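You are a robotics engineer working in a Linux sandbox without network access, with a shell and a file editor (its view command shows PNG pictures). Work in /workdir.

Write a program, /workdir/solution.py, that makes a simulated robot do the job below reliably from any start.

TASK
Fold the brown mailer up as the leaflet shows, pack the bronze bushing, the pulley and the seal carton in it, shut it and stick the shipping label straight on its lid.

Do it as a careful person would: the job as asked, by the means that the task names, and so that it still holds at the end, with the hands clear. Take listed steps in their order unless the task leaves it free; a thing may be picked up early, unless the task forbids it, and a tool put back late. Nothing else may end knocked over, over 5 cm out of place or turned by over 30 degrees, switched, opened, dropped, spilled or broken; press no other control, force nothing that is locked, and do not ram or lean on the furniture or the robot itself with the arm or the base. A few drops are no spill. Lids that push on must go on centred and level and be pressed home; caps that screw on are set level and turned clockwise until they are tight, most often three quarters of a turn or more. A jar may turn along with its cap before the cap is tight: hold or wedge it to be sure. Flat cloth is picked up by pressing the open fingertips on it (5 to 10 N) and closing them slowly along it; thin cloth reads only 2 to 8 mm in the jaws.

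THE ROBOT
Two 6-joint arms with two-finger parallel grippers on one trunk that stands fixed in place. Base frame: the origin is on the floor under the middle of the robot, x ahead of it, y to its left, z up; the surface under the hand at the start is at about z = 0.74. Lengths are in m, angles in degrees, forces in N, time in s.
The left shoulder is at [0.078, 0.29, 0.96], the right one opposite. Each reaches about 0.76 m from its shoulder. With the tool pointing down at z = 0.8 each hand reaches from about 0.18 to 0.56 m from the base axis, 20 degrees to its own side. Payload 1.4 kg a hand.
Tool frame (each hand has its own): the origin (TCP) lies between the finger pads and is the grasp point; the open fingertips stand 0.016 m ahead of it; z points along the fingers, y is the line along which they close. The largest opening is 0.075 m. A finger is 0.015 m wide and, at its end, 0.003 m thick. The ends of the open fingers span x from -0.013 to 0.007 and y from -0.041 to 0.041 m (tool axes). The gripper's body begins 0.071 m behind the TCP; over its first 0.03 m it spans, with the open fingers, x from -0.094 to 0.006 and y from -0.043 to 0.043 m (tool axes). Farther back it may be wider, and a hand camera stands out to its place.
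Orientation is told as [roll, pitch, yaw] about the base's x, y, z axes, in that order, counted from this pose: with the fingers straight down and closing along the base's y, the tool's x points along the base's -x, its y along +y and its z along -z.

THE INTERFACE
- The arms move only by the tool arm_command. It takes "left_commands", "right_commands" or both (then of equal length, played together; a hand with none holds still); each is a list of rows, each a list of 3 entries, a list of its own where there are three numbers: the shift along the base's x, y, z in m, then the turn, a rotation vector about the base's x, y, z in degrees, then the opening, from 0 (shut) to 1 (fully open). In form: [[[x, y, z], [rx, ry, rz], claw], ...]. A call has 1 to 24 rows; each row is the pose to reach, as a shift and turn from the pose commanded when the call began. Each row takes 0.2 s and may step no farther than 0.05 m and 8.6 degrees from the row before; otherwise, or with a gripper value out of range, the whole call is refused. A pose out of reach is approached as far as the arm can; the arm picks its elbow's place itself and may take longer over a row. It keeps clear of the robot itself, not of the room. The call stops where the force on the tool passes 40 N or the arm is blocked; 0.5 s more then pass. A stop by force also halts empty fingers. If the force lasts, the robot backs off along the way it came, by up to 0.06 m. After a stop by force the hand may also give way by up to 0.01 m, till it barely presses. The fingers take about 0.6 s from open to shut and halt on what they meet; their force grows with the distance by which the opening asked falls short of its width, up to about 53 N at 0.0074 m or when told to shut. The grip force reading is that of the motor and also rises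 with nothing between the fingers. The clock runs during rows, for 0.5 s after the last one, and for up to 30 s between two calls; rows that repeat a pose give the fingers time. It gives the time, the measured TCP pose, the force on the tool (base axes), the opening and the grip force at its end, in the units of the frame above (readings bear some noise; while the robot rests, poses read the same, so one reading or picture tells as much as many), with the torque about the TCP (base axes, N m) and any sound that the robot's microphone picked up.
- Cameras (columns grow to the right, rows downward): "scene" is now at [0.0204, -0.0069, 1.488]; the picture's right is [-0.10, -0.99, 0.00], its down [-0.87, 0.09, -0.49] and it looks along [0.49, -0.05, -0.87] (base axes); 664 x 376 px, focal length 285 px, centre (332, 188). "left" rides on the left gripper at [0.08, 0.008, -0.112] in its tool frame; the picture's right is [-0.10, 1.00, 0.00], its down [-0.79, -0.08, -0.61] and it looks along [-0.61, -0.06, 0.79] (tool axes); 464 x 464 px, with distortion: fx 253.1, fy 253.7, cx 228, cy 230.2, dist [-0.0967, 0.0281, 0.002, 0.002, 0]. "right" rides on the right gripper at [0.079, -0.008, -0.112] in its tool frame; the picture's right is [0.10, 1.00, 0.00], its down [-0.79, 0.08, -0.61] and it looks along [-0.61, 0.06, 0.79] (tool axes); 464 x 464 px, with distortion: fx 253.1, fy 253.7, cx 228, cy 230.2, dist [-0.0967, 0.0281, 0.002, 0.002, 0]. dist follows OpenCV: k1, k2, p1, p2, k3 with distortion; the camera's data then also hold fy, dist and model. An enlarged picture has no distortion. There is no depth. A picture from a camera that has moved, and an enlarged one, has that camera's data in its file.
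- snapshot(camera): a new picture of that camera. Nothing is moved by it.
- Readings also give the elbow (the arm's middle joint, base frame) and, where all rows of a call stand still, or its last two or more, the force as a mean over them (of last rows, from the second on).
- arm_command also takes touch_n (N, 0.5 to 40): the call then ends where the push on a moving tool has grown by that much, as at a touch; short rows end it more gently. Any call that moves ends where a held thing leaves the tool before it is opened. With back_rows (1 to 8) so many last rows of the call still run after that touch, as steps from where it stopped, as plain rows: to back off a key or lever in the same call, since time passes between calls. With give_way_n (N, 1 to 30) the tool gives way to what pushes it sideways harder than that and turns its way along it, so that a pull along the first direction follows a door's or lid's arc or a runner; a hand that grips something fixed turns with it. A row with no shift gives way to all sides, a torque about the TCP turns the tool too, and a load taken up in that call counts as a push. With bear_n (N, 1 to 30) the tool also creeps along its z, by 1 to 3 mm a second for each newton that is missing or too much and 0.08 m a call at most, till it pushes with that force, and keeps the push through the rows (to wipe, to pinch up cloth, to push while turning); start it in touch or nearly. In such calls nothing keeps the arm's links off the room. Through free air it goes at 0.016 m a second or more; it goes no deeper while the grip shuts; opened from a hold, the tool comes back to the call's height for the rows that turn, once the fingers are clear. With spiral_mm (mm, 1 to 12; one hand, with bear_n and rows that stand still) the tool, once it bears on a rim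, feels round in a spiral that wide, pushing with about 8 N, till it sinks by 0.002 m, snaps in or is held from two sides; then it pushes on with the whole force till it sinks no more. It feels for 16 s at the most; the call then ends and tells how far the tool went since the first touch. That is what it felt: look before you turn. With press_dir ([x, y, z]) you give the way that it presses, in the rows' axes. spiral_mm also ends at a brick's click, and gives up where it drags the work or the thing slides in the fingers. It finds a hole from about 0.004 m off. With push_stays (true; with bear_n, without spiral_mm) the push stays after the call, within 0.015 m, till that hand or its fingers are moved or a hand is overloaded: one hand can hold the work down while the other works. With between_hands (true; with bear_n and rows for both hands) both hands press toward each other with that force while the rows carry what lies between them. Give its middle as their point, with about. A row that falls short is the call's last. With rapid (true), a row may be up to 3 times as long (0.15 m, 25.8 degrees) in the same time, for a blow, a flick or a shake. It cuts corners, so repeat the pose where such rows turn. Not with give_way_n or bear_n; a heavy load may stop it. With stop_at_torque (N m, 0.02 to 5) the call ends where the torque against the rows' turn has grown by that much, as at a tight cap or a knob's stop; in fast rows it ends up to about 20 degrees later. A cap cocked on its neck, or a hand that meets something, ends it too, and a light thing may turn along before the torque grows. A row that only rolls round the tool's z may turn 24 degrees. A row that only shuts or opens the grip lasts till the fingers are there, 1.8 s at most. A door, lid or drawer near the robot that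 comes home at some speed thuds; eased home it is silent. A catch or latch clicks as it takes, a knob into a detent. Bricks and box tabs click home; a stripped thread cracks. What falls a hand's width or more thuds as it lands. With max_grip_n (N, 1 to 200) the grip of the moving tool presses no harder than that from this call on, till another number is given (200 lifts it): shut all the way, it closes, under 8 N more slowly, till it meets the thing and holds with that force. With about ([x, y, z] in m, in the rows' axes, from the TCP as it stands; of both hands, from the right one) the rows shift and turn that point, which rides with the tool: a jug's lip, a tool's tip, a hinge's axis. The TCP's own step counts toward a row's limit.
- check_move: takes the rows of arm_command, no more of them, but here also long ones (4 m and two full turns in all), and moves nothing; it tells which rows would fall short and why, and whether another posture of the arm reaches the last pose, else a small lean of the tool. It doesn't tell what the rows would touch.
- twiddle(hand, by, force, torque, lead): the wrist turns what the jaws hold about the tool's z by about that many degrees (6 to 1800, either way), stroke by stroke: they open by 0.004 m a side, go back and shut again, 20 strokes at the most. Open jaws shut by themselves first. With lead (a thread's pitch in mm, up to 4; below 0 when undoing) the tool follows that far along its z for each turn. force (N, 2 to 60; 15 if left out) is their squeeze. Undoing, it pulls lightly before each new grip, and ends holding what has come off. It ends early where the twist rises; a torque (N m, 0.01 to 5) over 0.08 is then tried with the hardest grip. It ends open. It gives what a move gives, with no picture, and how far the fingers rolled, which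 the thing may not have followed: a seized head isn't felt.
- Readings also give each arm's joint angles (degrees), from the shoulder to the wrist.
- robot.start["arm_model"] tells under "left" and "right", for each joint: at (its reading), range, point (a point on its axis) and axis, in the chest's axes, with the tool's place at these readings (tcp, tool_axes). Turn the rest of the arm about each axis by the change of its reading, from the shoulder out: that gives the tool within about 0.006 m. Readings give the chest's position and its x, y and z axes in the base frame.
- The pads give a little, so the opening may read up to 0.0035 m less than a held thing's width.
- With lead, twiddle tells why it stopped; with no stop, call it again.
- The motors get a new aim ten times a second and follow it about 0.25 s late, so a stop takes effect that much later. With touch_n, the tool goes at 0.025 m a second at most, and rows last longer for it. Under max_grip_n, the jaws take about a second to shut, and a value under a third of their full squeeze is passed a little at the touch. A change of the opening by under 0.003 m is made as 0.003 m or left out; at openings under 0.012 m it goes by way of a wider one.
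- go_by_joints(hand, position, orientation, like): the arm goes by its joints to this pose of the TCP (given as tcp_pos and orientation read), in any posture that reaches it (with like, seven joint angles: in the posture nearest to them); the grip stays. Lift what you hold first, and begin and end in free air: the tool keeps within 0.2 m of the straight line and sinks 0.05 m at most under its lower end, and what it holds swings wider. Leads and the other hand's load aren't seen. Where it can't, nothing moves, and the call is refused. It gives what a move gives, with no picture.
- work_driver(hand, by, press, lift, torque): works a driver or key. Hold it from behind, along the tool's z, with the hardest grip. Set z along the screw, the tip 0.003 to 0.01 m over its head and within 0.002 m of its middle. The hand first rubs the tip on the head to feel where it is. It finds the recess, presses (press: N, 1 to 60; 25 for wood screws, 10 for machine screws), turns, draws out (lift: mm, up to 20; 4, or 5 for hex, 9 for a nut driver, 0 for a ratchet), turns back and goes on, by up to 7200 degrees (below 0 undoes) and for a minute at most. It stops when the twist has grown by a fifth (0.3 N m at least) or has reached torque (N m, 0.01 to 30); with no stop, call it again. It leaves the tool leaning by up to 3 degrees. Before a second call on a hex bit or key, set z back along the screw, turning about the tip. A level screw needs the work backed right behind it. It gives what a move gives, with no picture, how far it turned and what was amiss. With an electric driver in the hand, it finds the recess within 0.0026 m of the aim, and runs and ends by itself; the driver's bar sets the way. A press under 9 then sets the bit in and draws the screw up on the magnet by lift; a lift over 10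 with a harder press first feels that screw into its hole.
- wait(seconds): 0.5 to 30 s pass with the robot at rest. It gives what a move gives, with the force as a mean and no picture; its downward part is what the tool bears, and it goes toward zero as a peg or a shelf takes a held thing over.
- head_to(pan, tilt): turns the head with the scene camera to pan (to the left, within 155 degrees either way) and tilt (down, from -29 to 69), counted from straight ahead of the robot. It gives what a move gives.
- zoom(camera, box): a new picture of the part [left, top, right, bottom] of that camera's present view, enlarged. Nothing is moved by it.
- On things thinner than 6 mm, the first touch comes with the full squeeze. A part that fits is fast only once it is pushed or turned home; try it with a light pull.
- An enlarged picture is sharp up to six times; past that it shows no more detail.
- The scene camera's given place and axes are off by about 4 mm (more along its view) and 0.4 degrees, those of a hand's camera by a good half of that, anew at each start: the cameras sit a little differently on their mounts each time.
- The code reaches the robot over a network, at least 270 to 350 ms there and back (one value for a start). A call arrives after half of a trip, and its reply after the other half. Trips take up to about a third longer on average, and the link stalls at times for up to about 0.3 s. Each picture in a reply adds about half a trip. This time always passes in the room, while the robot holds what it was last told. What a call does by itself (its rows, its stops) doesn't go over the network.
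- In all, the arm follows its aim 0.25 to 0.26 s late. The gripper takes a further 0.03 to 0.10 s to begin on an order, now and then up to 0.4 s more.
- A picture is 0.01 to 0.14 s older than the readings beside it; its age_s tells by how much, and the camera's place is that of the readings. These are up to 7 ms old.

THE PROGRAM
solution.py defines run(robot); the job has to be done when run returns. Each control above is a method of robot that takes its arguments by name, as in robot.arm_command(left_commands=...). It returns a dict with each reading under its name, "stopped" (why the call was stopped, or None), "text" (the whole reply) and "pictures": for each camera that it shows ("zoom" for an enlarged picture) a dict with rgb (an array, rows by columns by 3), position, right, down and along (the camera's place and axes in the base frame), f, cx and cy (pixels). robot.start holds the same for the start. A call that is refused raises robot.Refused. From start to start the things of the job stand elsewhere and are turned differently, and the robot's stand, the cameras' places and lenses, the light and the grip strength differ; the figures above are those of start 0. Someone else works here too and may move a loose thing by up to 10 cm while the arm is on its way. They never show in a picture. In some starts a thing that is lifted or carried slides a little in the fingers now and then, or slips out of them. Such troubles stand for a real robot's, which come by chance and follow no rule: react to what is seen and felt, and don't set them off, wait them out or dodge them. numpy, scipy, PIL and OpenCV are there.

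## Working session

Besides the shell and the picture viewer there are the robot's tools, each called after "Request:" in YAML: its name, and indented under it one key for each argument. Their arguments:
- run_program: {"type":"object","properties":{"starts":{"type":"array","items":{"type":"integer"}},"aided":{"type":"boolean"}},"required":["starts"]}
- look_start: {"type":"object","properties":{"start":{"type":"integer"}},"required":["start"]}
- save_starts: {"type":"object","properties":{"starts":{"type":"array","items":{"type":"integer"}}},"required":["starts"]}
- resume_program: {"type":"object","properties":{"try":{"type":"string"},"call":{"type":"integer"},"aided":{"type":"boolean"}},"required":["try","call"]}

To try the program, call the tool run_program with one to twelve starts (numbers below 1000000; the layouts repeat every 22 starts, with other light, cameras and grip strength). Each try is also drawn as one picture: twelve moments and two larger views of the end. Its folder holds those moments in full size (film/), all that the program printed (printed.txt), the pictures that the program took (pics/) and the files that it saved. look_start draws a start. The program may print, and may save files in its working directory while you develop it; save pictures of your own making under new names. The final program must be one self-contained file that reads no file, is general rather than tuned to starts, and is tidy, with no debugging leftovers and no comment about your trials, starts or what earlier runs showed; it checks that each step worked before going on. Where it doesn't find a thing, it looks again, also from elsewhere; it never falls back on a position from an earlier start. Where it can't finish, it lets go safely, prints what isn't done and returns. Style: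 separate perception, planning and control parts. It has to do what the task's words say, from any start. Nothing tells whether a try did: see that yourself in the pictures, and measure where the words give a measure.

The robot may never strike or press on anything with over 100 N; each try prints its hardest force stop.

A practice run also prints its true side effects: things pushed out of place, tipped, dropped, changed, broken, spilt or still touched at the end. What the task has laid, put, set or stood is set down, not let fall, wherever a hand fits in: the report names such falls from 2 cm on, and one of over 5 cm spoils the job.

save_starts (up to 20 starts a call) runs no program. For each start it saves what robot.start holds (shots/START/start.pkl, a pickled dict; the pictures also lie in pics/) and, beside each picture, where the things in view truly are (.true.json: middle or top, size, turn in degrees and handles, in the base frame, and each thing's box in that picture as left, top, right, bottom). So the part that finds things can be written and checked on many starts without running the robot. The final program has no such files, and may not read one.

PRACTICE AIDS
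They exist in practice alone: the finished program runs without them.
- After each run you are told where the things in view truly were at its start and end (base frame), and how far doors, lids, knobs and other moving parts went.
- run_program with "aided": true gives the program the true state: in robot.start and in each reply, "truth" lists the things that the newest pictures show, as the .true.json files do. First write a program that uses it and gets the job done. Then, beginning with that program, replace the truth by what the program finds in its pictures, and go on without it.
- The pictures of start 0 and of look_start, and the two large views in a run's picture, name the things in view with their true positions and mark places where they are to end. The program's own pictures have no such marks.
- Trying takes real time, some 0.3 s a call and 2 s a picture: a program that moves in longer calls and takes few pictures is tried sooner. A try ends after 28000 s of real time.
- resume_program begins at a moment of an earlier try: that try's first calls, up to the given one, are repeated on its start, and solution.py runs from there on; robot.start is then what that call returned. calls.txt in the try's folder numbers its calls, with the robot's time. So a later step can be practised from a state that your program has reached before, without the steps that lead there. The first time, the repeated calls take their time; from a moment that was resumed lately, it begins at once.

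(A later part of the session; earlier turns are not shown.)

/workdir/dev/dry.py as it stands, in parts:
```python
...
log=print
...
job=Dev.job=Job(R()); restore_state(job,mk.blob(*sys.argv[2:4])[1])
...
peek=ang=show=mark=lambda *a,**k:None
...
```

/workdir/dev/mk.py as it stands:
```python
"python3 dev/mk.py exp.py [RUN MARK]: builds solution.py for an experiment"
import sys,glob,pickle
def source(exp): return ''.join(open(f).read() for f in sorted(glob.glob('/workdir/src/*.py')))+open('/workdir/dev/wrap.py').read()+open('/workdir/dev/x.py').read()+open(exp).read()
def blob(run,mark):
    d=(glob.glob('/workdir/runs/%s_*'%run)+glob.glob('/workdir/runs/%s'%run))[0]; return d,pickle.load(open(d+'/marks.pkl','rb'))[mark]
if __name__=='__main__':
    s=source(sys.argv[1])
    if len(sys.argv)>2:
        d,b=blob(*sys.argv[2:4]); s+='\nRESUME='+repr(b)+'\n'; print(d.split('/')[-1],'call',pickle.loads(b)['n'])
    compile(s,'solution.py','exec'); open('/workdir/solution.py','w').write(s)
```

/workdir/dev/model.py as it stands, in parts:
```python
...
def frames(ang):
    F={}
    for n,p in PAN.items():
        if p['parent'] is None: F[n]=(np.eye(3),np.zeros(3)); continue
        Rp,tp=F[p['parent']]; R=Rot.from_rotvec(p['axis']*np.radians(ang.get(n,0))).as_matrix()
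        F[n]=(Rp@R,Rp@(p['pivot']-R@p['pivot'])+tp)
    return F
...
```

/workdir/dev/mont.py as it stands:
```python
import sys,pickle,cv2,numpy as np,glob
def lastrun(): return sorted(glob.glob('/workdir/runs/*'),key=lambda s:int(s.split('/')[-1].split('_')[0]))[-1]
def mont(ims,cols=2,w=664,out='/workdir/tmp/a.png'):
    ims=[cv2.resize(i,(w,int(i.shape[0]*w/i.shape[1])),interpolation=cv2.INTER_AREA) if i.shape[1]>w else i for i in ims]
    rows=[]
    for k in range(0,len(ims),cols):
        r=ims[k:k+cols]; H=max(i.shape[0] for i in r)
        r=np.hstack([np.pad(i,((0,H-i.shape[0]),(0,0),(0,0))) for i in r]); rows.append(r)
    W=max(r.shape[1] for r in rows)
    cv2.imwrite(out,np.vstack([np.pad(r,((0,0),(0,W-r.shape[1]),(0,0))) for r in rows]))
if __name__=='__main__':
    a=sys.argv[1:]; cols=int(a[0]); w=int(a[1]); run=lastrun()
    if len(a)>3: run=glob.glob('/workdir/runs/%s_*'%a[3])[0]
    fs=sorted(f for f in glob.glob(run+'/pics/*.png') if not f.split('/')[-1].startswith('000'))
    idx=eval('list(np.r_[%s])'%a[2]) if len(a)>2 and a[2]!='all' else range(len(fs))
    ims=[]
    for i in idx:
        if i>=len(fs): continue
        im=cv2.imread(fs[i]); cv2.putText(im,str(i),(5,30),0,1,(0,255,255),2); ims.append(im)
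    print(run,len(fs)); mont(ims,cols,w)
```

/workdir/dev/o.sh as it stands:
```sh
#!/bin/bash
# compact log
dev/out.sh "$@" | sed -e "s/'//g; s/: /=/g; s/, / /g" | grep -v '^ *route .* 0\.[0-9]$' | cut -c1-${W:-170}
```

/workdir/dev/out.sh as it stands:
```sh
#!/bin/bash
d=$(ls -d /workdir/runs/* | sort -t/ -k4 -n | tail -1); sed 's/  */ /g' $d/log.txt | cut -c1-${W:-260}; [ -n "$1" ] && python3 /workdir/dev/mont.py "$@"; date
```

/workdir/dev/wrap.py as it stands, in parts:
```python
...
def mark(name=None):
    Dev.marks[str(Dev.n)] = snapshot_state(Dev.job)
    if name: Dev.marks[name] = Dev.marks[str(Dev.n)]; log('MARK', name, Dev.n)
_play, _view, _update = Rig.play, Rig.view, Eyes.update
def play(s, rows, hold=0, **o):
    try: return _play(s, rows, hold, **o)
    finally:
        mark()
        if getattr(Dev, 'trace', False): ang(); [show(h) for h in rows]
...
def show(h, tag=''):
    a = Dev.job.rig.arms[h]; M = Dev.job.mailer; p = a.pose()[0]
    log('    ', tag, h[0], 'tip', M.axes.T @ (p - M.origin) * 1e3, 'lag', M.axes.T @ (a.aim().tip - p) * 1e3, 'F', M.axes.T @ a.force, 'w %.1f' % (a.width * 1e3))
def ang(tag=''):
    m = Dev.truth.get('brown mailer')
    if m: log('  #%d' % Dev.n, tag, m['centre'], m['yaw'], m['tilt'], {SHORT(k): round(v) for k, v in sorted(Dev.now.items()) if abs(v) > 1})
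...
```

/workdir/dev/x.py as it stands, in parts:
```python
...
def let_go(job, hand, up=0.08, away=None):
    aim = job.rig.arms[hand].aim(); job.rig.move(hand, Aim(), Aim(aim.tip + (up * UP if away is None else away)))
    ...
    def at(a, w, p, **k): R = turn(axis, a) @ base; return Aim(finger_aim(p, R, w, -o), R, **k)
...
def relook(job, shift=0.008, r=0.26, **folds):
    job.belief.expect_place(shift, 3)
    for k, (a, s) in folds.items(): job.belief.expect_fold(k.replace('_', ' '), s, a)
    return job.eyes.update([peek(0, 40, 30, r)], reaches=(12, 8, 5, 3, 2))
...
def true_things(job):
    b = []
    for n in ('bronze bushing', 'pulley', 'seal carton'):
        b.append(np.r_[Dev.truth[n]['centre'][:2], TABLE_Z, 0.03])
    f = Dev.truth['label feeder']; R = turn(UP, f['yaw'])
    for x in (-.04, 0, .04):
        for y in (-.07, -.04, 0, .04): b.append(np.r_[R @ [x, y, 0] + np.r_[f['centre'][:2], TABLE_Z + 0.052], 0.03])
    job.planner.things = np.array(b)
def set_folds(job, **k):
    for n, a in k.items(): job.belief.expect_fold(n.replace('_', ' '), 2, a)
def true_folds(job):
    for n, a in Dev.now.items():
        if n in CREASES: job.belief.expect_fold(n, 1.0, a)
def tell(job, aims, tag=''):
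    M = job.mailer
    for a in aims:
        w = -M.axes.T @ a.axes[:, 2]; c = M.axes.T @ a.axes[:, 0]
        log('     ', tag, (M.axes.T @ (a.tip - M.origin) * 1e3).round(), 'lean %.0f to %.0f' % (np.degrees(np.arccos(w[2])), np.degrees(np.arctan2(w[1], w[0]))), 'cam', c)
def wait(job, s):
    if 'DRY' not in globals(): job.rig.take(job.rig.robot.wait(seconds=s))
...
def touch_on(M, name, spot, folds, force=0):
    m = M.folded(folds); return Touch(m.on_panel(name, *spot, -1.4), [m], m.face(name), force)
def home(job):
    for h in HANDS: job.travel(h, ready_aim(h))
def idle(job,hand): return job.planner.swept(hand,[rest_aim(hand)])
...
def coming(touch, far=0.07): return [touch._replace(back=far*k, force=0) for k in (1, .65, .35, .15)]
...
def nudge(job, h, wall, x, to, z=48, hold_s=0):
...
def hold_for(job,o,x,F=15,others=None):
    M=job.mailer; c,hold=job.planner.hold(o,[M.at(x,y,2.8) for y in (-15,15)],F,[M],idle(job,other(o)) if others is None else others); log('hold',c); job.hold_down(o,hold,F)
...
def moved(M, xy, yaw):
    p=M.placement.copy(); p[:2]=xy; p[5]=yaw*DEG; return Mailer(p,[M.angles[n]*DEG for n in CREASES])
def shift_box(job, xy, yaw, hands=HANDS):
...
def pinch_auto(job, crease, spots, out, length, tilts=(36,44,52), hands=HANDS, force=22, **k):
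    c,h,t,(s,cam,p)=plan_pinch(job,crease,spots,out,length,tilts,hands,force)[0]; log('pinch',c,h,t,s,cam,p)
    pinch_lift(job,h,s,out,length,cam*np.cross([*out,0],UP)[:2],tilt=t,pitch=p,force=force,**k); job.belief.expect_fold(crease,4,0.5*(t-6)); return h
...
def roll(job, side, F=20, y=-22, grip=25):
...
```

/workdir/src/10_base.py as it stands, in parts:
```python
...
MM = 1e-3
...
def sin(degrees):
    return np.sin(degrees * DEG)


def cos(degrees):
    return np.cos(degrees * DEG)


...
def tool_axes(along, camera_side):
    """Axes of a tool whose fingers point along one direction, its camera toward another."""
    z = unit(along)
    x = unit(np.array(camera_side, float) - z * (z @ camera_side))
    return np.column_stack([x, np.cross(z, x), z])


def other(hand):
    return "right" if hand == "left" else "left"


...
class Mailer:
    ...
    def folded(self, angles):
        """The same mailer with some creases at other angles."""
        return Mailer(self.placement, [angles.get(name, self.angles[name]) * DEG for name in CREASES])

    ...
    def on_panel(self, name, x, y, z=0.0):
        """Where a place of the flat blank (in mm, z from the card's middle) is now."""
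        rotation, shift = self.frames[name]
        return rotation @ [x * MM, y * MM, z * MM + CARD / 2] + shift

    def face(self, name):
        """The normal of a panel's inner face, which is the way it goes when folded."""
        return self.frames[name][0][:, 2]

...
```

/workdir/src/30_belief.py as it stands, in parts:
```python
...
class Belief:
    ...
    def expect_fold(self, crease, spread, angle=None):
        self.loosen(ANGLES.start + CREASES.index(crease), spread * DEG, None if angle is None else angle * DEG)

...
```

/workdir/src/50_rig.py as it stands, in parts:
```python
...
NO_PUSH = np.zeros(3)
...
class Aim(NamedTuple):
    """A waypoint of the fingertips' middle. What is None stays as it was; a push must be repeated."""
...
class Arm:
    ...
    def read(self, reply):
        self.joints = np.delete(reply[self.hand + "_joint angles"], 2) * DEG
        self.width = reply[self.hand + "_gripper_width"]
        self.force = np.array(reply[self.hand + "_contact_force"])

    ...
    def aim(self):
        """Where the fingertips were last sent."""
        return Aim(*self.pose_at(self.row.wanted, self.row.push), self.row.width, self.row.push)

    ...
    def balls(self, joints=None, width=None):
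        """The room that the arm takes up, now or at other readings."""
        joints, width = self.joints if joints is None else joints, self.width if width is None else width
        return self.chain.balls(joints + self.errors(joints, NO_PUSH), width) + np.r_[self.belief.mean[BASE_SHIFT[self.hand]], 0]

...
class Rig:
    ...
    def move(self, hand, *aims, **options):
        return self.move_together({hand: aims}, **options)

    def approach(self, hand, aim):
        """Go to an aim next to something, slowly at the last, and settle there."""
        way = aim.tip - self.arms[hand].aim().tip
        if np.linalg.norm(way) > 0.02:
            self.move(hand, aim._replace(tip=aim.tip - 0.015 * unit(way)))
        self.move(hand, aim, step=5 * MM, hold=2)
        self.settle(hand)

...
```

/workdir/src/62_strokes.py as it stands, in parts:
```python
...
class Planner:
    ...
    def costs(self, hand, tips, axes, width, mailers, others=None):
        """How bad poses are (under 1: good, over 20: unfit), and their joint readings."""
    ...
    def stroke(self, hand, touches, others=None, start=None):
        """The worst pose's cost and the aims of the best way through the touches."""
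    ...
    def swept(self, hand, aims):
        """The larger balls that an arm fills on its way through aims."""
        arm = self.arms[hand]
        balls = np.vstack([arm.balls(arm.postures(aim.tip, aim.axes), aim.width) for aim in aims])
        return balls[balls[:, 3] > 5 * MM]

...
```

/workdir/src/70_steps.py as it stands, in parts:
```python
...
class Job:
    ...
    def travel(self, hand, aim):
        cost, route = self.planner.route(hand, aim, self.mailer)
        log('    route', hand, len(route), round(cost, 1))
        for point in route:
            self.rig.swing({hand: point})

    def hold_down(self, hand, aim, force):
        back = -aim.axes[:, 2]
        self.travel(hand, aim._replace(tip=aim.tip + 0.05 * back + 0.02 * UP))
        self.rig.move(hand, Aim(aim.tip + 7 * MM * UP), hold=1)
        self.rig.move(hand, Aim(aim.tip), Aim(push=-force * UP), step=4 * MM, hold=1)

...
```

```bash
cd /workdir && sed -i 's/^def play(s, rows, hold=0, \*\*o):/def play(s, rows, hold=0, may_slip=0, **o):/; s/try: return _play(s, rows, hold, \*\*o)/try: return _play(s, rows, hold, may_slip, **o)/' dev/wrap.py
cat > dev/e24.py <<'EOF'
def exp(job):
    true_things(job)
    hold_for(job,'left',-60); nudge(job,'right','back wall',82,95,z=35); nudge(job,'right','front wall',35,92,z=45); job.let_go('left'); home(job)
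    if 'DRY' in globals(): set_folds(job,back_wall=88,front_wall=88)
    relook(job); mark('trimmed')
    for side,sx in (('right',1),('left',-1)):
        pinch_auto(job,side+' inner wall',[(sx*163,-28),(sx*163,28)],(sx,0),62.6); home(job); relook(job,0.003); mark(side+'pinched')
        roll(job,side); set_folds(job,**{side+'_outer_wall':90,side+'_wall_top':89,side+'_inner_wall':91,side+'_front_ear':90,side+'_back_ear':90}); home(job); relook(job); mark(side+'rolled')
        if job.rig.clicks<(1 if side=='right' else 2) and 'DRY' not in globals(): break
EOF
time python3 dev/dry.py dev/e24.py 068 ears 2>&1 | cut -c1-150 | grep -v "route.* 0\.[0-9]$" | grep -v "gap [23]" | head -70; python3 dev/mk.py dev/e24.py 068 ears
```

```text
hold 0.10535382722778307
nudge 4.120688100114989
       [84. 78. 29.] lean 70 to -10 cam [-0.1 -1.  -0.2]
nudge 0.06247459528511541
       [ 33. -79.  41.] lean 17 to -27 cam [ 0.6  0.8 -0. ]
pinch 9.2 right 36 (163, -28) 1 20
roll 0.49161706863664106 0.212476819946186
       [237. -23.   5.] lean 31 to 13 cam [ 0.3 -1.  -0. ]
       [197. -20.  47.] lean 31 to 13 cam [ 0.  -1.   0.1]
       [140. -21.  90.] lean 31 to 13 cam [ 0.  -1.   0.1]
       [ 91. -21.  86.] lean 9 to 5 cam [ 0. -1.  0.]
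       [ 82. -19.  82.] lean 7 to -90 cam [-0.  -1.  -0.1]
hold 0.2862602603981214
       [-45. -14.   5.] lean 26 to -172 cam [-0.8 -0.3 -0.4]
pinch 9.1 left 36 (-163, -28) -1 20
roll 0.08558046399943314 0.1987312005406041
       [-239.  -18.    5.] lean 34 to -157 cam [ 0.6 -0.8  0.1]
       [-200.  -18.   46.] lean 34 to -157 cam [ 0.6 -0.8  0.1]
       [-142.  -18.   90.] lean 16 to -165 cam [ 0.3 -1.   0. ]
       [-91. -19.  87.] lean 6 to -132 cam [ 0.  -1.  -0.1]
       [-82. -19.  82.] lean 7 to -90 cam [-0.  -1.  -0.1]
hold 0.9905441734728222
       [ 49. -10.   5.] lean 24 to -77 cam [ 0.1 -0.9 -0.4]
ok 334
068_start5 call 231
real	0m8.732s
user	0m8.690s
sys	0m1.257s
```

Request:
resume_program:
  try: "068_start5"
  call: 231
  aided: true

```text
start 5: the program ran to its end; ended at 871 s after 114 calls; force stops 0; side effects: none; picture: runs/069_start5/film.png
truly, at the start (base frame, m): brown mailer middle [0.353, 0.16, 0.741], turned -91.0 degrees; bronze bushing middle [0.293, 0.471, 0.749], turned 61.0 degrees; brown mailer inside top [0.357, 0.16, 0.743], turned -91.0 degrees; pulley middle [0.457, 0.446, 0.748], turned 45.0 degrees; seal carton middle [0.604, 0.357, 0.748], turned 109.0 degrees; shipping label middle [0.375, -0.267, 0.815], turned -94.0 degrees; label feeder middle [0.423, -0.27, 0.777], turned -94.0 degrees; brown mailer left front ear middle [0.274, 0.275, 0.741], turned to -0.0 degrees (shut 90.0, open 0.0); brown mailer left outer wall middle [0.356, 0.285, 0.741], turned to -0.0 degrees (shut 90.0, open 0.0); brown mailer left wall top middle [0.357, 0.32, 0.741], turned to -0.0 degrees (shut 90.0, open 0.0); brown mailer left inner wall middle [0.358, 0.354, 0.741], turned to -0.0 degrees (shut 90.0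, open 0.0); brown mailer front wall middle [0.27, 0.162, 0.741], turned to 0.0 degrees (shut 90.0, open 0.0); brown mailer left back ear middle [0.437, 0.271, 0.741], turned to 0.0 degrees (shut 90.0, open 0.0); brown mailer back wall middle [0.436, 0.158, 0.741], turned to -0.0 degrees (shut 90.0, open 0.0); brown mailer right front ear middle [0.269, 0.05, 0.741], turned to -0.0 degrees (shut 90.0, open 0.0); brown mailer left lid wing middle [0.52, 0.261, 0.741], turned to 0.0 degrees (shut 90.0, open 0.0)
truly, at the end (base frame, m): brown mailer middle [0.375, 0.135, 0.741], turned -89.0 degrees; bronze bushing middle [0.293, 0.471, 0.749], turned 61.0 degrees; brown mailer inside top [0.379, 0.135, 0.743], turned -89.0 degrees; pulley middle [0.457, 0.446, 0.748], turned 45.0 degrees; seal carton middle [0.604, 0.357, 0.748], turned 109.0 degrees; shipping label middle [0.375, -0.267, 0.815], turned -94.0 degrees; brown mailer left wall top middle [0.374, 0.225, 0.805], turned to 87.8 degrees (shut 90.0, open 0.0); brown mailer left lid wing middle [0.447, 0.24, 0.849], turned to 1.2 degrees (shut 90.0, open 0.0); brown mailer left front ear middle [0.345, 0.224, 0.772], turned to 89.6 degrees (shut 90.0, open 0.0); brown mailer left outer wall middle [0.374, 0.228, 0.773], turned to 89.6 degrees (shut 90.0, open 0.0); brown mailer left inner wall middle [0.374, 0.221, 0.774], turned to 91.5 degrees (shut 90.0, open 0.0); label feeder middle [0.423, -0.27, 0.777], turned -94.0 degrees; brown mailer left back ear middle [0.402, 0.225, 0.771], turned to 89.5 degrees (shut 90.0, open 0.0); brown mailer tuck flap middle [0.475, 0.136, 0.92], turned to 21.7 degrees (shut 90.0, open 0.0); brown mailer front wall middle [0.323, 0.134, 0.773], turned to 89.4 degrees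 (shut 90.0, open 0.0); brown mailer lid middle [0.449, 0.135, 0.849], turned to -28.4 degrees (shut 90.0, open 0.0)
truly, parts that move: brown mailer left front ear turns from 90 (shut) to 0 (open) degrees: -0 at the start, -0 to 103.1 on the way, 89.6 at the end; brown mailer left outer wall turns from 90 (shut) to 0 (open) degrees: -0 at the start, -0.1 to 90.6 on the way, 89.6 at the end; brown mailer left wall top turns from 90 (shut) to 0 (open) degrees: -0 at the start, -0 to 98.4 on the way, 87.8 at the end; brown mailer left inner wall turns from 90 (shut) to 0 (open) degrees: -0 at the start, -0 to 110.6 on the way, 91.5 at the end; brown mailer front wall turns from 90 (shut) to 0 (open) degrees: 0 at the start, 0 to 89.4 on the way, 89.4 at the end; brown mailer left back ear turns from 90 (shut) to 0 (open) degrees: 0 at the start, -44.8 to 172 on the way, 89.5 at the end; brown mailer back wall turns from 90 (shut) to 0 (open) degrees: -0 at the start, -0 to 92.7 on the way, 90.6 at the end; brown mailer right front ear turns from 90 (shut) to 0 (open) degrees: -0 at the start, -0 to 96.7 on the way, 89.7 at the end
```

```bash
cd /workdir && W=150 dev/o.sh 3 440 all | grep -v "lean" | sed 's/\[0\.[0-9]* 0\.[0-9]* 0\.74[0-9]\] -9[01]\.0 0//' | grep -v " tip " | sed -E 's/ (lbe|lfe|l|lW)=-?[0-9]+//g'
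```

```text
hold 0.10535382722778307
nudge 4.120688100114989
 #239 nudged  {bw=93 fw=78 rbe=96 rfe=96}
 #240  {bw=93 fw=78 rbe=96}
nudge 0.12029384262236249
 #249 nudged  {bw=93 fw=88 rbe=96 rfe=96}
 #250  {bw=93 fw=88 rfe=96}
 #255 pic0 scene fit 0.86 [384.8 136.8] -90.1 {fw=90 bw=93 tf=18 rfe=96 rbe=96}
MARK trimmed 255
pinch 8.0 right 36 (163 -28) 1 20
 #262 lifted  {bw=92 fw=88 rbe=96 rfe=96 rI=38}
 #265 rest  {bw=92 fw=88 rbe=96 rfe=97 rI=15}
 #268 pic2 scene fit 0.78 [384.8 136.8] -90.2 {fw=90 bw=93 tf=19 rfe=96 rbe=96 rI=14}
MARK rightpinched 268
roll 0.5082612475154296 0.19528212501287284
hold 0.2685625903508778
MARK entry 277
 #278  {bw=92 fw=88 rI=14}
 #279  {bw=92 fw=88 rfe=97 rI=31 rT=8}
 #280  {bw=92 fw=88 rfe=97 rI=40 rO=14 rT=14}
 #281  {bw=92 fw=88 rfe=97 rI=30 rO=63 rT=8}
 #282  {bw=92 fw=88 rbe=96 rfe=97 rI=32 rO=91 rT=11}
 #283 open  {bw=92 fw=88 rbe=96 rfe=97 rI=35 rO=91 rT=20}
MARK open 283
 #284 miss [ 5. -4. -1.]  {bw=92 fw=88 rbe=96 rfe=97 rI=42 rO=91 rT=33}
 #285 miss [ 8. -4. -1.]  {bw=92 fw=88 rbe=96 rfe=97 rI=42 rO=90 rT=54}
 #286 miss [ 6. -4. -2.]  {bw=91 fw=88 rbe=96 rfe=97 rI=43 rO=90 rT=66}
 #287 down  {bw=91 fw=88 rbe=96 rfe=97 rI=53 rO=90 rT=70}
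 #288 down  {bw=91 fw=88 rbe=96 rfe=97 rI=56 rO=89 rT=75}
 #289 down  {bw=91 fw=88 rbe=89 rfe=90 rI=79 rO=88 rT=78}
MARK down 289
 #290 in  {bw=91 fw=88 rbe=90 rfe=90 rI=88 rO=89 rT=80}
 #291 shut  {bw=91 fw=88 rbe=90 rfe=90 rI=111 rO=90 rT=69}
MARK shut 291
 #292 open  {bw=91 fw=88 rbe=89 rfe=90 rI=100 rO=89 rT=67}
 #293 grip  {bw=91 fw=88 rbe=90 rfe=90 rI=112 rO=90 rT=68}
 #294 EXTRA {heard=click}
 #294 TEXT heard=click
 #294 slide  {bw=91 fw=89 rbe=90 rfe=90 rI=95 rO=90 rT=85}
 #295 opened  {bw=91 fw=89 rbe=90 rfe=90 rI=95 rO=90 rT=84}
 #296 out  {bw=91 fw=89 rbe=90 rfe=90 rI=95 rO=90 rT=84}
 #300 pic3 scene fit 0.85 [385.2 136.6] -90.0 {fw=90 bw=91 tf=19 rfe=90 rbe=90 rO=90 
MARK rightrolled 300
pinch 8.1 left 36 (-163 -28) -1 20
 #306 lifted  {bw=91 fw=89 lI=36 lT=3}
 #309 rest [0.375 0.134 0.742] -89.0 0 {bw=91 fw=89 lI=14}
 #312 pic5 scene fit 0.83 [384.5 136.1] -89.3 {fw=90 bw=91 tf=19 lI=14 rfe=90 rbe=90 
MARK leftpinched 312
roll 0.11689783434940884 0.19695024988685755
hold 1.4852459748009421
MARK entry 321
 #322 [0.375 0.135 0.741] -89.0 0 {bw=91 fw=89 lI=14 rbe=90 rfe=90 rI=95 rO=90 rT=84}
 #323 [0.375 0.135 0.741] -89.0 0 {bw=91 fw=89 lI=29 lT=8 rbe=90 rfe=90 rI=95 rO=90 rT=84}
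 #324 [0.375 0.135 0.741] -89.0 0 {bw=91 fw=89 lI=36 lO=17 lT=13 rbe=90 rfe=90 rI=95 rO=90 rT=84}
 #325 [0.375 0.135 0.741] -89.0 0 {bw=91 lI=26 lO=67 lT=8 rbe=90 rfe=90 rI=95 rO=90 rT=84}
 #326 [0.375 0.135 0.741] -89.0 0 {bw=91 lI=29 lO=91 lT=12 rbe=90 rfe=90 rI=95 rO=90 rT=84}
 #327 open [0.375 0.135 0.741] -89.0 0 {bw=91 lI=32 lO=91 lT=26 rbe=90 rfe=90 rI=95 rO=90 rT=84}
MARK open 327
 #328 miss [-3. 0. 1.] [0.375 0.135 0.741] -89.0 0 {bw=91 lI=36 lO=91 lT=44 rbe=90 rfe=90 rI=95 rO=90 rT
 #329 miss [-6. -1. 1.] [0.375 0.135 0.741] -89.0 0 {bw=91 lI=33 lO=90 lT=66 rbe=90 rfe=90 rI=95 rO=90 r
 #330 miss [-4. -1. -0.] [0.375 0.135 0.741] -89.0 0 {bw=91 lI=33 lO=90 lT=79 rbe=90 rfe=90 rI=95 rO=90 
 #331 down [0.375 0.135 0.741] -89.0 0 {bw=91 lI=31 lO=90 lT=96 rbe=90 rfe=90 rI=95 rO=90 rT=84}
 #332 down [0.375 0.135 0.741] -89.0 0 {lbe=96 lI=36 lO=90 lT=98 rbe=90 rfe=90 rI=95 rO=90 rT=84}
 #333 down [0.375 0.135 0.741] -89.0 0 {lbe=93 lI=60 lO=90 lT=98 rbe=90 rfe=90 rI=95 rO=90 rT=84}
MARK down 333
 #334 EXTRA {stopped=stopped in row 2 (left hand)=the held thing left the tool; the commanded pose is now the measured one}
 #335 in [0.375 0.134 0.741] -89.0 0 {lbe=90 lI=105 lO=90 lT=70 rbe=90 rfe=90 rI=95 rO=90 rT=84}
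 #336 shut [0.375 0.134 0.741] -89.0 0 {lbe=90 lI=111 lO=90 lT=70 rbe=90 rfe=90 rI=95 rO=90 rT=84}
MARK shut 336
 #337 open [0.375 0.134 0.741] -89.0 0 {lbe=90 lI=109 lO=90 lT=69 rbe=90 rfe=90 rI=95 rO=90 rT=84}
 #338 grip [0.375 0.135 0.741] -89.0 0 {lbe=90 lI=110 lO=90 lT=70 rbe=90 rfe=90 rI=95 rO=90 rT=84}
 #339 EXTRA {heard=click}
 #339 TEXT heard=click
 #339 slide [0.375 0.135 0.741] -89.0 0 {lbe=90 lI=92 lO=90 lT=89 rbe=90 rfe=90 rI=95 rO=90 rT=84}
 #340 opened [0.375 0.135 0.741] -89.0 0 {lbe=90 lI=92 lO=90 lT=88 rbe=90 rfe=90 rI=95 rO=90 rT=84}
 #341 out [0.375 0.135 0.741] -89.0 0 {bw=91 lI=92 lO=90 lT=88 rbe=90 rfe=90 rI=95 rO=90 rT=84}
 #345 pic6 scene fit 0.83 [385.3 136. ] -89.1 {fw=90 bw=91 tf=19 lO=90 lT=89 lI=91 r
MARK leftrolled 345
calls 345 real 406 s
/workdir/runs/069_start5 8
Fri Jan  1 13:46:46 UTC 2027
```

```bash
cd /workdir
python3 dev/mont.py 1 900 7
```

```text
/workdir/runs/069_start5 8
```

View /workdir/tmp/a.png

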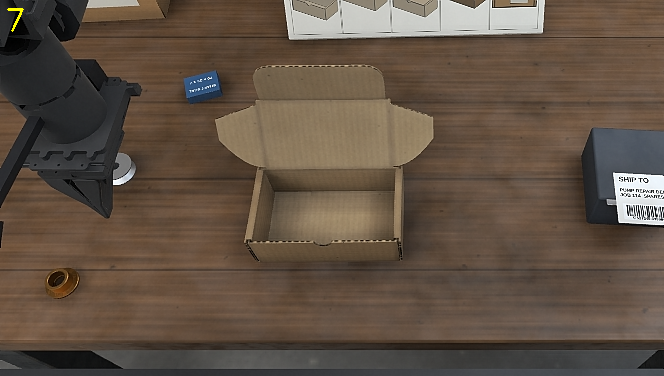

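```bash
cd /workdir && cat >> dev/x.py <<'EOF'
def wing_touches(M, side, r=38, Y=158):
    sx=-1 if side=='left' else 1; name=side+' lid wing'; a0=M.angles[name]; l0=M.angles['lid']; T=[]
    for a in (a0-40,a0-20): T.append(touch_on(M,name,(sx*(82+r),Y),{name:a})._replace(mailers=[M]))
    for a,l in [(a,l0) for a in np.linspace(a0,135,9)]+[(150,l0-6),(163,l0-14),(172,l0-22),(172,l0-32)]:
        t=touch_on(M,name,(sx*(82+r),Y),{name:a,'lid':l},(0.5*max(a,0)+8)/r*(a>a0))
        T.append(t._replace(mailers=[M.folded({name:a+np.interp(a,[0,70],[25,0]),'lid':l})]))
    return name, coming(T[0])+T
def fold_wing(job, side, F=15, keep=False):
    rig=job.rig; P=job.planner; M=job.mailer; h=side; o=other(h); sx=1 if side=='left' else -1
    name,T=wing_touches(M,side)
    if not rig.arms[o].row.push.any():
        c,aims=P.stroke(h,T,idle(job,o))
        c,hold=P.hold(o,[M.at(sx*x,y,2.8) for x in (45,) for y in (-25,-10)],F,[M],P.swept(h,aims)); log('hold',c); tell(job,[hold]); job.hold_down(o,hold,F)
    c,aims=P.stroke(h,T); log(name,'stroke',c); tell(job,aims[1::4]+aims[-1:])
    job.travel(h,aims[0]); rig.move(h,*aims[1:4]); rig.approach(h,aims[4]); show(h); ang()
    for part in (aims[5:10],aims[10:15],aims[15:17],aims[17:18],aims[18:]): rig.move(h,*part,step=10*MM,hold=1); ang(); show(h)
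    wait(job,1); peek(0,40,80,.17)
    rig.move(h,*[a._replace(push=NO_PUSH) for a in aims[:-10:-1]],step=12*MM,hold=1)
    a=rig.arms[h].aim(); rig.move(h,Aim(a.tip-0.07*a.axes[:,2])); true_folds(job); ang('rest'); mark(side+'wing')
    if 'DRY' in globals(): job.belief.expect_fold(name,1,96)
    if not keep: job.let_go(o)
def crease_tuck(job, h, top=145, lid_to=-72, F=15, depth=24):
    rig=job.rig; P=job.planner; M=job.mailer; o=other(h); t0=M.angles['tuck flap']; l0=M.angles['lid']; sx=1 if h=='right' else -1
    Ms=[M.folded({'tuck flap':t0+s*(top-t0),'lid':l0+min(1,1.3*s)*(lid_to-l0)}) for s in np.linspace(0,1,9)]
    def grip(m,x,cam,l):
        R=m.frames['tuck flap'][0]; return Aim(m.on_panel('tuck flap',x,271.8-depth),tool_axes(-R@[sin(l),cos(l),0],R@[cam,0,0]))
    G=[(sx*x,cam,sx*l) for x in (0,20,40) for cam in (-1,1) for l in (-15,0,15,30,45)]
    others=rig.arms[o].balls() if rig.arms[o].row.push.any() else idle(job,o)
    C=np.array([P.costs(h,*map(np.array,zip(*[grip(m,*g)[:2] for g in G])),0.03 if m is Ms[0] else 0.006,[m],others)[0] for m in Ms]); c=C.max(0); g=G[c.argmin()]
    log('tuck',C[:,c.argmin()],g); aims=[grip(m,*g) for m in Ms]; tell(job,aims[::4])
    if not rig.arms[o].row.push.any():
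        c,hold=P.hold(o,[M.at(-sx*45,y,2.8) for y in (-25,-10)],F,[M],P.swept(h,[a._replace(width=0.) for a in aims])); log('hold',c); tell(job,[hold]); job.hold_down(o,hold,F)
    job.travel(h,Aim(aims[0].tip-0.045*aims[0].axes[:,2],aims[0].axes,0.04)); rig.approach(h,aims[0]); show(h)
    rig.move(h,Aim(width=0.0),hold=8,max_grip_n=25); show(h); ang('gripped')
    aims=[a._replace(push=-m.face('lid')*2.5*min(1,k/5)) for k,(a,m) in enumerate(zip(aims,Ms))]
    for part in (aims[1:4],aims[4:7],aims[7:]): rig.move(h,*part,hold=1,spin=7); ang(); show(h)
    peek(0,40,80,.17)
    m=M.folded({'tuck flap':0.53*(top-6),'lid':l0-3}); rig.move(h,*aims[7:5:-1],grip(m,*g),hold=1,spin=7); ang(); show(h)
    a=rig.arms[h].aim(); rig.move(h,Aim(width=0.03),hold=2,max_grip_n=200); rig.move(h,Aim(a.tip-0.05*a.axes[:,2])); true_folds(job); ang('rest')
    if 'DRY' in globals(): set_folds(job,tuck_flap=74)
EOF
cat > dev/e25.py <<'EOF'
def exp(job):
    true_things(job)
    fold_wing(job,'left'); home(job); relook(job); mark('wingL')
    fold_wing(job,'right',keep=True); mark('wings')
    crease_tuck(job,'right'); job.let_go('left'); home(job); relook(job); mark('tuck')
EOF
time python3 dev/dry.py dev/e25.py 069 leftrolled 2>&1 | cut -c1-150 | grep -v "route.* 0\.[0-9]$" | grep -v "gap [23]" | head -70
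```

```text
hold 0.2464977248427542
       [ 40. -10.   5.] lean 21 to 0 cam [ 0.9 -0.1 -0.4]
left lid wing stroke 1.2774084213165382
       [-143.   93.  124.] lean 42 to -171 cam [ 0.6 -0.6  0.5]
       [-121.   89.   95.] lean 42 to -171 cam [ 0.6 -0.6  0.5]
       [-112.   49.  113.] lean 28 to -178 cam [ 0.7 -0.6  0.4]
       [-71.  42. 116.] lean 28 to -178 cam [ 0.7 -0.6  0.4]
       [-43.  76.  98.] lean 28 to -178 cam [ 0.7 -0.6  0.4]
       [-43.  82.  92.] lean 28 to -178 cam [ 0.7 -0.6  0.4]
hold 0.45153829698358555
       [-40.  -8.   5.] lean 26 to -153 cam [-0.9 -0.2 -0.4]
right lid wing stroke 0.7156021849302339
       [141.  98. 125.] lean 39 to -1 cam [-0.6 -0.6  0.5]
       [120.  90.  94.] lean 39 to -1 cam [-0.6 -0.6  0.5]
       [112.  50. 114.] lean 25 to -8 cam [-0.7 -0.6  0.3]
       [ 71.  42. 116.] lean 25 to -8 cam [-0.7 -0.6  0.3]
       [43. 76. 98.] lean 25 to -8 cam [-0.7 -0.6  0.3]
       [43. 82. 92.] lean 25 to -8 cam [-0.7 -0.6  0.3]
tuck [inf inf inf inf inf inf inf inf inf] (0, -1, -15)
       [ -0. 103. 185.] lean 18 to 148 cam [-1.  -0.  -0.3]
       [ -0. 119. 150.] lean 30 to -122 cam [-1.   0.1 -0.2]
       [ -0. 113. 106.] lean 75 to -106 cam [-1.   0.2 -0.1]
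    route right 1 inf
Traceback (most recent call last):
  File "/workdir/dev/dry.py", line 24, in <module>
    exp(job); print('ok',Dev.n)
    ~~~^^^^^
  File "solution.py", line 1716, in exp
  File "solution.py", line 1704, in crease_tuck
  File "solution.py", line 1348, in travel
  File "solution.py", line 951, in swing
Failure: the right hand cannot reach [0.5 0.1 1. ]
real	0m8.613s
user	0m12.179s
sys	0m0.886s
```

```bash
cd /workdir && cat > dev/t1.py <<'EOF'
def exp(job):
    true_things(job); set_folds(job,left_lid_wing=96,right_lid_wing=96); P=job.planner
    for xy in ((.385,.136),(.34,.1),(.34,0)):
      M=moved(job.mailer,xy,-90)
      for h,sx in (('left',-1),('right',1)):
        for top,lid_to in ((145,-72),(125,-72)):
            t0,l0=20,-28
            Ms=[M.folded({'tuck flap':t0+s*(top-t0),'lid':l0+min(1,1.3*s)*(lid_to-l0)}) for s in np.linspace(0,1,7)]
            def grip(m,x,y,cam,l):
                R=m.frames['tuck flap'][0]; return Aim(m.on_panel('tuck flap',x,y),tool_axes(-R@[sin(l),cos(l),0],R@[cam*cos(l),-cam*sin(l),0]))
            G=[(sx*x,y,cam,sx*l) for x,y in ((0,248),(30,248),(52,248)) for cam in (-1,1) for l in (-15,0,15,30,45,60,75,90)]
            C=np.array([P.costs(h,*map(np.array,zip(*[grip(m,*g)[:2] for g in G])),0.03 if m is Ms[0] else 0.006,[m],idle(job,other(h)))[0] for m in Ms]); c=C.max(0)
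            for k in np.argsort(c)[:2]: log(xy,h,top,C[:,k],G[k])
EOF
python3 dev/dry.py dev/t1.py 069 leftrolled 2>&1 | cut -c1-150
```

```text
(0.385, 0.136) left 145 [1.9 0.9 0.9 0.9 0.9 1.  3.7] (0, 248, -1, -45)
(0.385, 0.136) left 145 [   5.7    0.9    0.9    0.9    0.9   16.6 1043.7] (-30, 248, -1, -45)
(0.385, 0.136) left 125 [1.9 0.9 0.9 0.9 0.9 0.9 1. ] (0, 248, -1, -45)
(0.385, 0.136) left 125 [ 5.7  0.9  0.9  0.9  0.9  0.9 17.4] (-30, 248, -1, -45)
(0.385, 0.136) right 145 [   1.4   12.3   12.4   16.5   37.2 1059.9 1064.5] (0, 248, 1, 90)
(0.385, 0.136) right 145 [   0.3    2.6    2.6    2.6    2.6   18.2 1065.4] (0, 248, 1, 60)
(0.385, 0.136) right 125 [ 0.3  2.6  2.6  2.6  2.6  3.2 19.6] (0, 248, 1, 60)
(0.385, 0.136) right 125 [   0.4    8.3    8.3    8.3   10.6   25.  1060. ] (0, 248, 1, 75)
(0.34, 0.1) left 145 [0.3 0.3 0.3 0.3 0.4 0.4 6.9] (0, 248, -1, -30)
(0.34, 0.1) left 145 [   1.9    1.8    2.     1.9    1.4   18.9 1074.6] (0, 248, 1, -15)
(0.34, 0.1) left 125 [0.3 0.3 0.3 0.3 0.3 0.3 0.4] (0, 248, -1, -30)
(0.34, 0.1) left 125 [0.7 0.3 0.3 0.3 0.3 0.3 0.4] (-30, 248, -1, -30)
(0.34, 0.1) right 145 [0.1 0.9 0.9 0.9 0.9 1.  1.1] (0, 248, 1, 45)
(0.34, 0.1) right 145 [   0.1    0.9    0.9    0.9    0.9   16.6 1041.2] (30, 248, 1, 45)
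(0.34, 0.1) right 125 [0.1 0.9 0.9 0.9 0.9 0.9 1. ] (0, 248, 1, 45)
(0.34, 0.1) right 125 [ 0.1  0.9  0.9  0.9  0.9  0.9 17.4] (30, 248, 1, 45)
(0.34, 0) left 145 [0.6 0.3 0.3 0.3 0.4 0.4 0.6] (0, 248, -1, -30)
(0.34, 0) left 145 [0.2 0.3 0.3 0.3 0.4 0.4 0.6] (-30, 248, -1, -30)
(0.34, 0) left 125 [0.2 0.3 0.3 0.3 0.3 0.3 0.4] (-30, 248, -1, -30)
(0.34, 0) left 125 [0.6 0.3 0.3 0.3 0.3 0.3 0.4] (0, 248, -1, -30)
(0.34, 0) right 145 [0.1 0.3 0.3 0.3 0.4 0.4 0.6] (0, 248, 1, 30)
(0.34, 0) right 145 [0.1 0.3 0.3 0.3 0.4 0.4 1.1] (30, 248, 1, 30)
(0.34, 0) right 125 [0.1 0.3 0.3 0.3 0.3 0.3 0.4] (30, 248, 1, 30)
(0.34, 0) right 125 [0.1 0.3 0.3 0.3 0.3 0.3 0.4] (0, 248, 1, 30)
ok 345
```

```bash
cd /workdir && python3 - <<'EOF'
s=open('dev/x.py').read()
s=s.replace("tool_axes(-R@[sin(l),cos(l),0],R@[cam,0,0]))","tool_axes(-R@[sin(l),cos(l),0],R@[cam*cos(l),-cam*sin(l),0]))")
s=s.replace("G=[(sx*x,cam,sx*l) for x in (0,20,40) for cam in (-1,1) for l in (-15,0,15,30,45)]","G=[(sx*x,cam,sx*l) for x in (-15,0,20) for cam in (-1,1) for l in (15,30,38,45,52)]")
open('dev/x.py','w').write(s)
EOF
cat > dev/e25.py <<'EOF'
def exp(job):
    true_things(job)
    fold_wing(job,'right'); home(job); relook(job); mark('wingR')
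    fold_wing(job,'left',keep=True); mark('wings')
    crease_tuck(job,'left',top=138); job.let_go('right'); home(job); relook(job); mark('tuck')
EOF
time python3 dev/dry.py dev/e25.py 069 leftrolled 2>&1 | cut -c1-150 | grep -v "route.* 0\.[0-9]$" | tail -12;  python3 dev/mk.py dev/e25.py 069 leftrolled
```

```text
       [-20. 121. 151.] lean 55 to -164 cam [-0.6  0.3 -0.7]
       [-20. 114. 110.] lean 76 to -144 cam [-0.6  0.7 -0.3]
    route left 1 inf
Traceback (most recent call last):
  File "/workdir/dev/dry.py", line 24, in <module>
    exp(job); print('ok',Dev.n)
    ~~~^^^^^
  File "solution.py", line 1716, in exp
  File "solution.py", line 1704, in crease_tuck
  File "solution.py", line 1348, in travel
  File "solution.py", line 951, in swing
Failure: the left hand cannot reach [0.5 0.2 1. ]
069_start5 call 345
real	0m9.023s
user	0m12.522s
sys	0m0.926s
```

```bash
cd /workdir && cat > dev/e25.py <<'EOF'
def exp(job):
    true_things(job)
    shift_box(job,(.345,.03),-90); home(job); relook(job); mark('shifted')
    fold_wing(job,'right'); home(job); relook(job); mark('wingR')
    fold_wing(job,'left',keep=True); mark('wings')
    crease_tuck(job,'left',top=138); job.let_go('right'); home(job); relook(job); mark('tuck')
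EOF
time python3 dev/dry.py dev/e25.py 069 leftrolled 2>&1 | cut -c1-150 | grep -v "route.* 0\.[0-9]$" | grep -v "^       \[" ;  python3 dev/mk.py dev/e25.py 069 leftrolled
```

```text
shift 0.0 left -40 -1 0
hold 0.2051623453446178
right lid wing stroke 0.5650469443172277
hold 0.21218000492763617
left lid wing stroke 0.1163763780358685
tuck [ 0.2  1.2  1.2  1.2  1.2  1.2  5.9 34.6 63. ] (-20, -1, -52)
   ! 390 ['left'] 6 rows gap 23 margin 47 low 119 [array([ 23.5,  22.1, 128.4, -20.7,  56. , -66.5])]
   ! 391 ['left'] 5 rows gap -1 margin 15 low 89 [array([ 27.5,  37.2, 144.8, -72.9,  64.8, -77.1])]
   ! 392 ['left'] 9 rows gap 10 margin 24 low 98 [array([ 26.6,   6.7, 134.4, -12.9,  58.6, -64.6])]
   ! 393 ['left'] 1 rows gap 11 margin 41 low 171 [array([ 26.6,   6.7, 134.4, -12.9,  58.6, -64.6])]
   ! 394 ['left'] 3 rows gap 26 margin 37 low 178 [array([ 21. ,  -3.8, 137.9,  -3.6,  54.1, -68.6])]
ok 397
069_start5 call 345
real	0m9.473s
user	0m14.903s
sys	0m0.827s
```

```bash
cd /workdir && sed -i "s/fold_wing(job,'left',keep=True); mark('wings')/fold_wing(job,'left'); home(job); relook(job); mark('wings')/" dev/e25.py && time python3 dev/dry.py dev/e25.py 069 leftrolled 2>&1 | cut -c1-150 | grep -v "route.* 0\.[0-9]$" | tail -12 ;  python3 dev/mk.py dev/e25.py 069 leftrolled
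```

```text
       [ -0. 121. 151.] lean 43 to -154 cam [-0.8  0.2 -0.6]
       [ -0. 114. 110.] lean 72 to -130 cam [-0.8  0.6 -0.2]
hold 83.26122754692189
       [ 40. -12.   6.] lean 31 to -4 cam [ 0.7  0.6 -0.4]
    route left 1 3.0
   ! 391 ['left'] 10 rows gap 110 margin 4 low 178 [array([ 22. ,  43.7,  48.8,  83.6,  52.8, -61.3])]
   ! 396 ['left'] 6 rows gap 26 margin 52 low 149 [array([ 33. ,  21.4, 122.5, -10.6,  76.3, -62.7])]
   ! 397 ['left'] 5 rows gap -2 margin 23 low 95 [array([ 39. ,  34.9, 141.7, -65.2,  89.4, -74.4])]
   ! 398 ['left'] 9 rows gap 5 margin 33 low 105 [array([ 37.1,   7.8, 126.8,  -2.4,  79.6, -60.3])]
   ! 399 ['left'] 1 rows gap 20 margin 48 low 178 [array([ 37.1,   7.8, 126.8,  -2.4,  79.6, -60.3])]
   ! 400 ['left'] 3 rows gap 34 margin 44 low 178 [array([ 35.1,  -3.6, 130.8,   5.4,  78.1, -61.6])]
ok 403
069_start5 call 345
real	0m11.496s
user	0m17.317s
sys	0m1.099s
```

```bash
cd /workdir && python3 - <<'EOF'
s=open('dev/x.py').read()
old=s[s.index("    others=rig.arms[o].balls() if rig.arms[o].row.push.any() else idle(job,o)\n"):s.index("    job.travel(h,Aim(aims[0].tip-0.045*aims[0].axes[:,2],aims[0].axes,0.04))")]
new='''    def best(others):
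        C=np.array([P.costs(h,*map(np.array,zip(*[grip(m,*g)[:2] for g in G])),0.03 if m is Ms[0] else 0.006,[m],others)[0] for m in Ms]); c=C.max(0); g=G[c.argmin()]
        log('tuck',C[:,c.argmin()],g); return g,[grip(m,*g) for m in Ms]
    g,aims=best(idle(job,o))
    c,hold=P.hold(o,[M.at(-sx*90,y,64.6) for y in (-25,0)],F,[M],P.swept(h,[a._replace(width=0.) for a in aims])); log('hold',c); tell(job,[hold])
    g,aims=best(P.swept(o,[hold])); tell(job,aims[::4]); job.hold_down(o,hold,F); show(o)
'''
s=s.replace(old,new).replace("def crease_tuck(job, h, top=145, lid_to=-72, F=15, depth=24)","def crease_tuck(job, h, top=145, lid_to=-72, F=10, depth=24)")
s=s.replace("for l in (15,30,38,45,52)]","for l in (15,30,38,45,52,60)]")
open('dev/x.py','w').write(s)
EOF
time python3 dev/dry.py dev/e25.py 069 leftrolled 2>&1 | cut -c1-150 | grep -v "route.* 0\.[0-9]$" | tail -12 ;  python3 dev/mk.py dev/e25.py 069 leftrolled
```

```text
tuck [0.1 0.4 0.4 0.4 0.4 0.4 0.5 0.5 0.6] (0, -1, -38)
       [ -0. 103. 185.] lean 39 to 168 cam [-0.8 -0.1 -0.6]
       [ -0. 121. 151.] lean 43 to -154 cam [-0.8  0.2 -0.6]
       [ -0. 114. 110.] lean 72 to -130 cam [-0.8  0.6 -0.2]
    route left 1 3.0
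   ! 391 ['left'] 10 rows gap 128 margin 4 low 178 [array([ 22. ,  43.7,  48.8,  83.6,  52.8, -61.3])]
   ! 397 ['left'] 5 rows gap 33 margin 23 low 95 [array([ 39. ,  34.9, 141.7, -65.2,  89.4, -74.4])]
   ! 398 ['left'] 9 rows gap 16 margin 33 low 105 [array([ 37.1,   7.8, 126.8,  -2.4,  79.6, -60.3])]
   ! 399 ['left'] 1 rows gap 15 margin 48 low 178 [array([ 37.1,   7.8, 126.8,  -2.4,  79.6, -60.3])]
   ! 400 ['left'] 3 rows gap 17 margin 44 low 178 [array([ 35.1,  -3.6, 130.8,   5.4,  78.1, -61.6])]
   ! 401 ['right'] 8 rows gap 28 margin 14 low 119 [array([ 54.1,   5.9, 123.1,  38.8, 122.7, 104.2])]
ok 403
069_start5 call 345
real	0m12.706s
user	0m18.436s
sys	0m1.408s
```

```bash
cd /workdir && python3 - <<'EOF'
s=open('dev/x.py').read()
s=s.replace("0.03 if m is Ms[0] else 0.006,[m],others)[0] for m in Ms]); c=C.max(0); g=G[c.argmin()]\n        log('tuck'","0.03 if m is Ms[0] else 0.006,[m],others)[0] for m in Ms+[M.folded({'tuck flap':0.53*(top-6),'lid':l0-3})]]); c=C.max(0); g=G[c.argmin()]\n        log('tuck'")
s=s.replace("Aim(aims[0].tip-0.045*aims[0].axes[:,2],aims[0].axes,0.04)","Aim(aims[0].tip-0.04*aims[0].axes[:,2],aims[0].axes,0.04)")
open('dev/x.py','w').write(s)
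EOF
time python3 dev/dry.py dev/e25.py 069 leftrolled 2>&1 | cut -c1-150 | grep -v "route.* 0\.[0-9]$" | tail -10 ;  python3 dev/mk.py dev/e25.py 069 leftrolled
```

```text
tuck [0.1 0.4 0.4 0.4 0.4 0.4 0.5 0.5 0.6 0.5] (-20, -1, -38)
       [-20. 103. 185.] lean 39 to 168 cam [-0.8 -0.1 -0.6]
       [-20. 121. 151.] lean 43 to -154 cam [-0.8  0.2 -0.6]
       [-20. 114. 110.] lean 72 to -130 cam [-0.8  0.6 -0.2]
    route left 1 2.6
   ! 391 ['left'] 11 rows gap 137 margin 5 low 178 [array([ 20. ,  41.9,  52.8,  83. ,  52.6, -63.8])]
   ! 398 ['left'] 9 rows gap 34 margin 31 low 105 [array([ 34.2,   5.5, 129.3,  -2.2,  77.3, -62.2])]
   ! 399 ['left'] 1 rows gap 30 margin 46 low 178 [array([ 34.2,   5.5, 129.3,  -2.2,  77.3, -62.2])]
   ! 400 ['left'] 3 rows gap 35 margin 42 low 178 [array([ 31.7,  -6. , 132.8,   6.4,  75.4, -63.8])]
ok 403
069_start5 call 345
real	0m12.429s
user	0m18.166s
sys	0m1.313s
```

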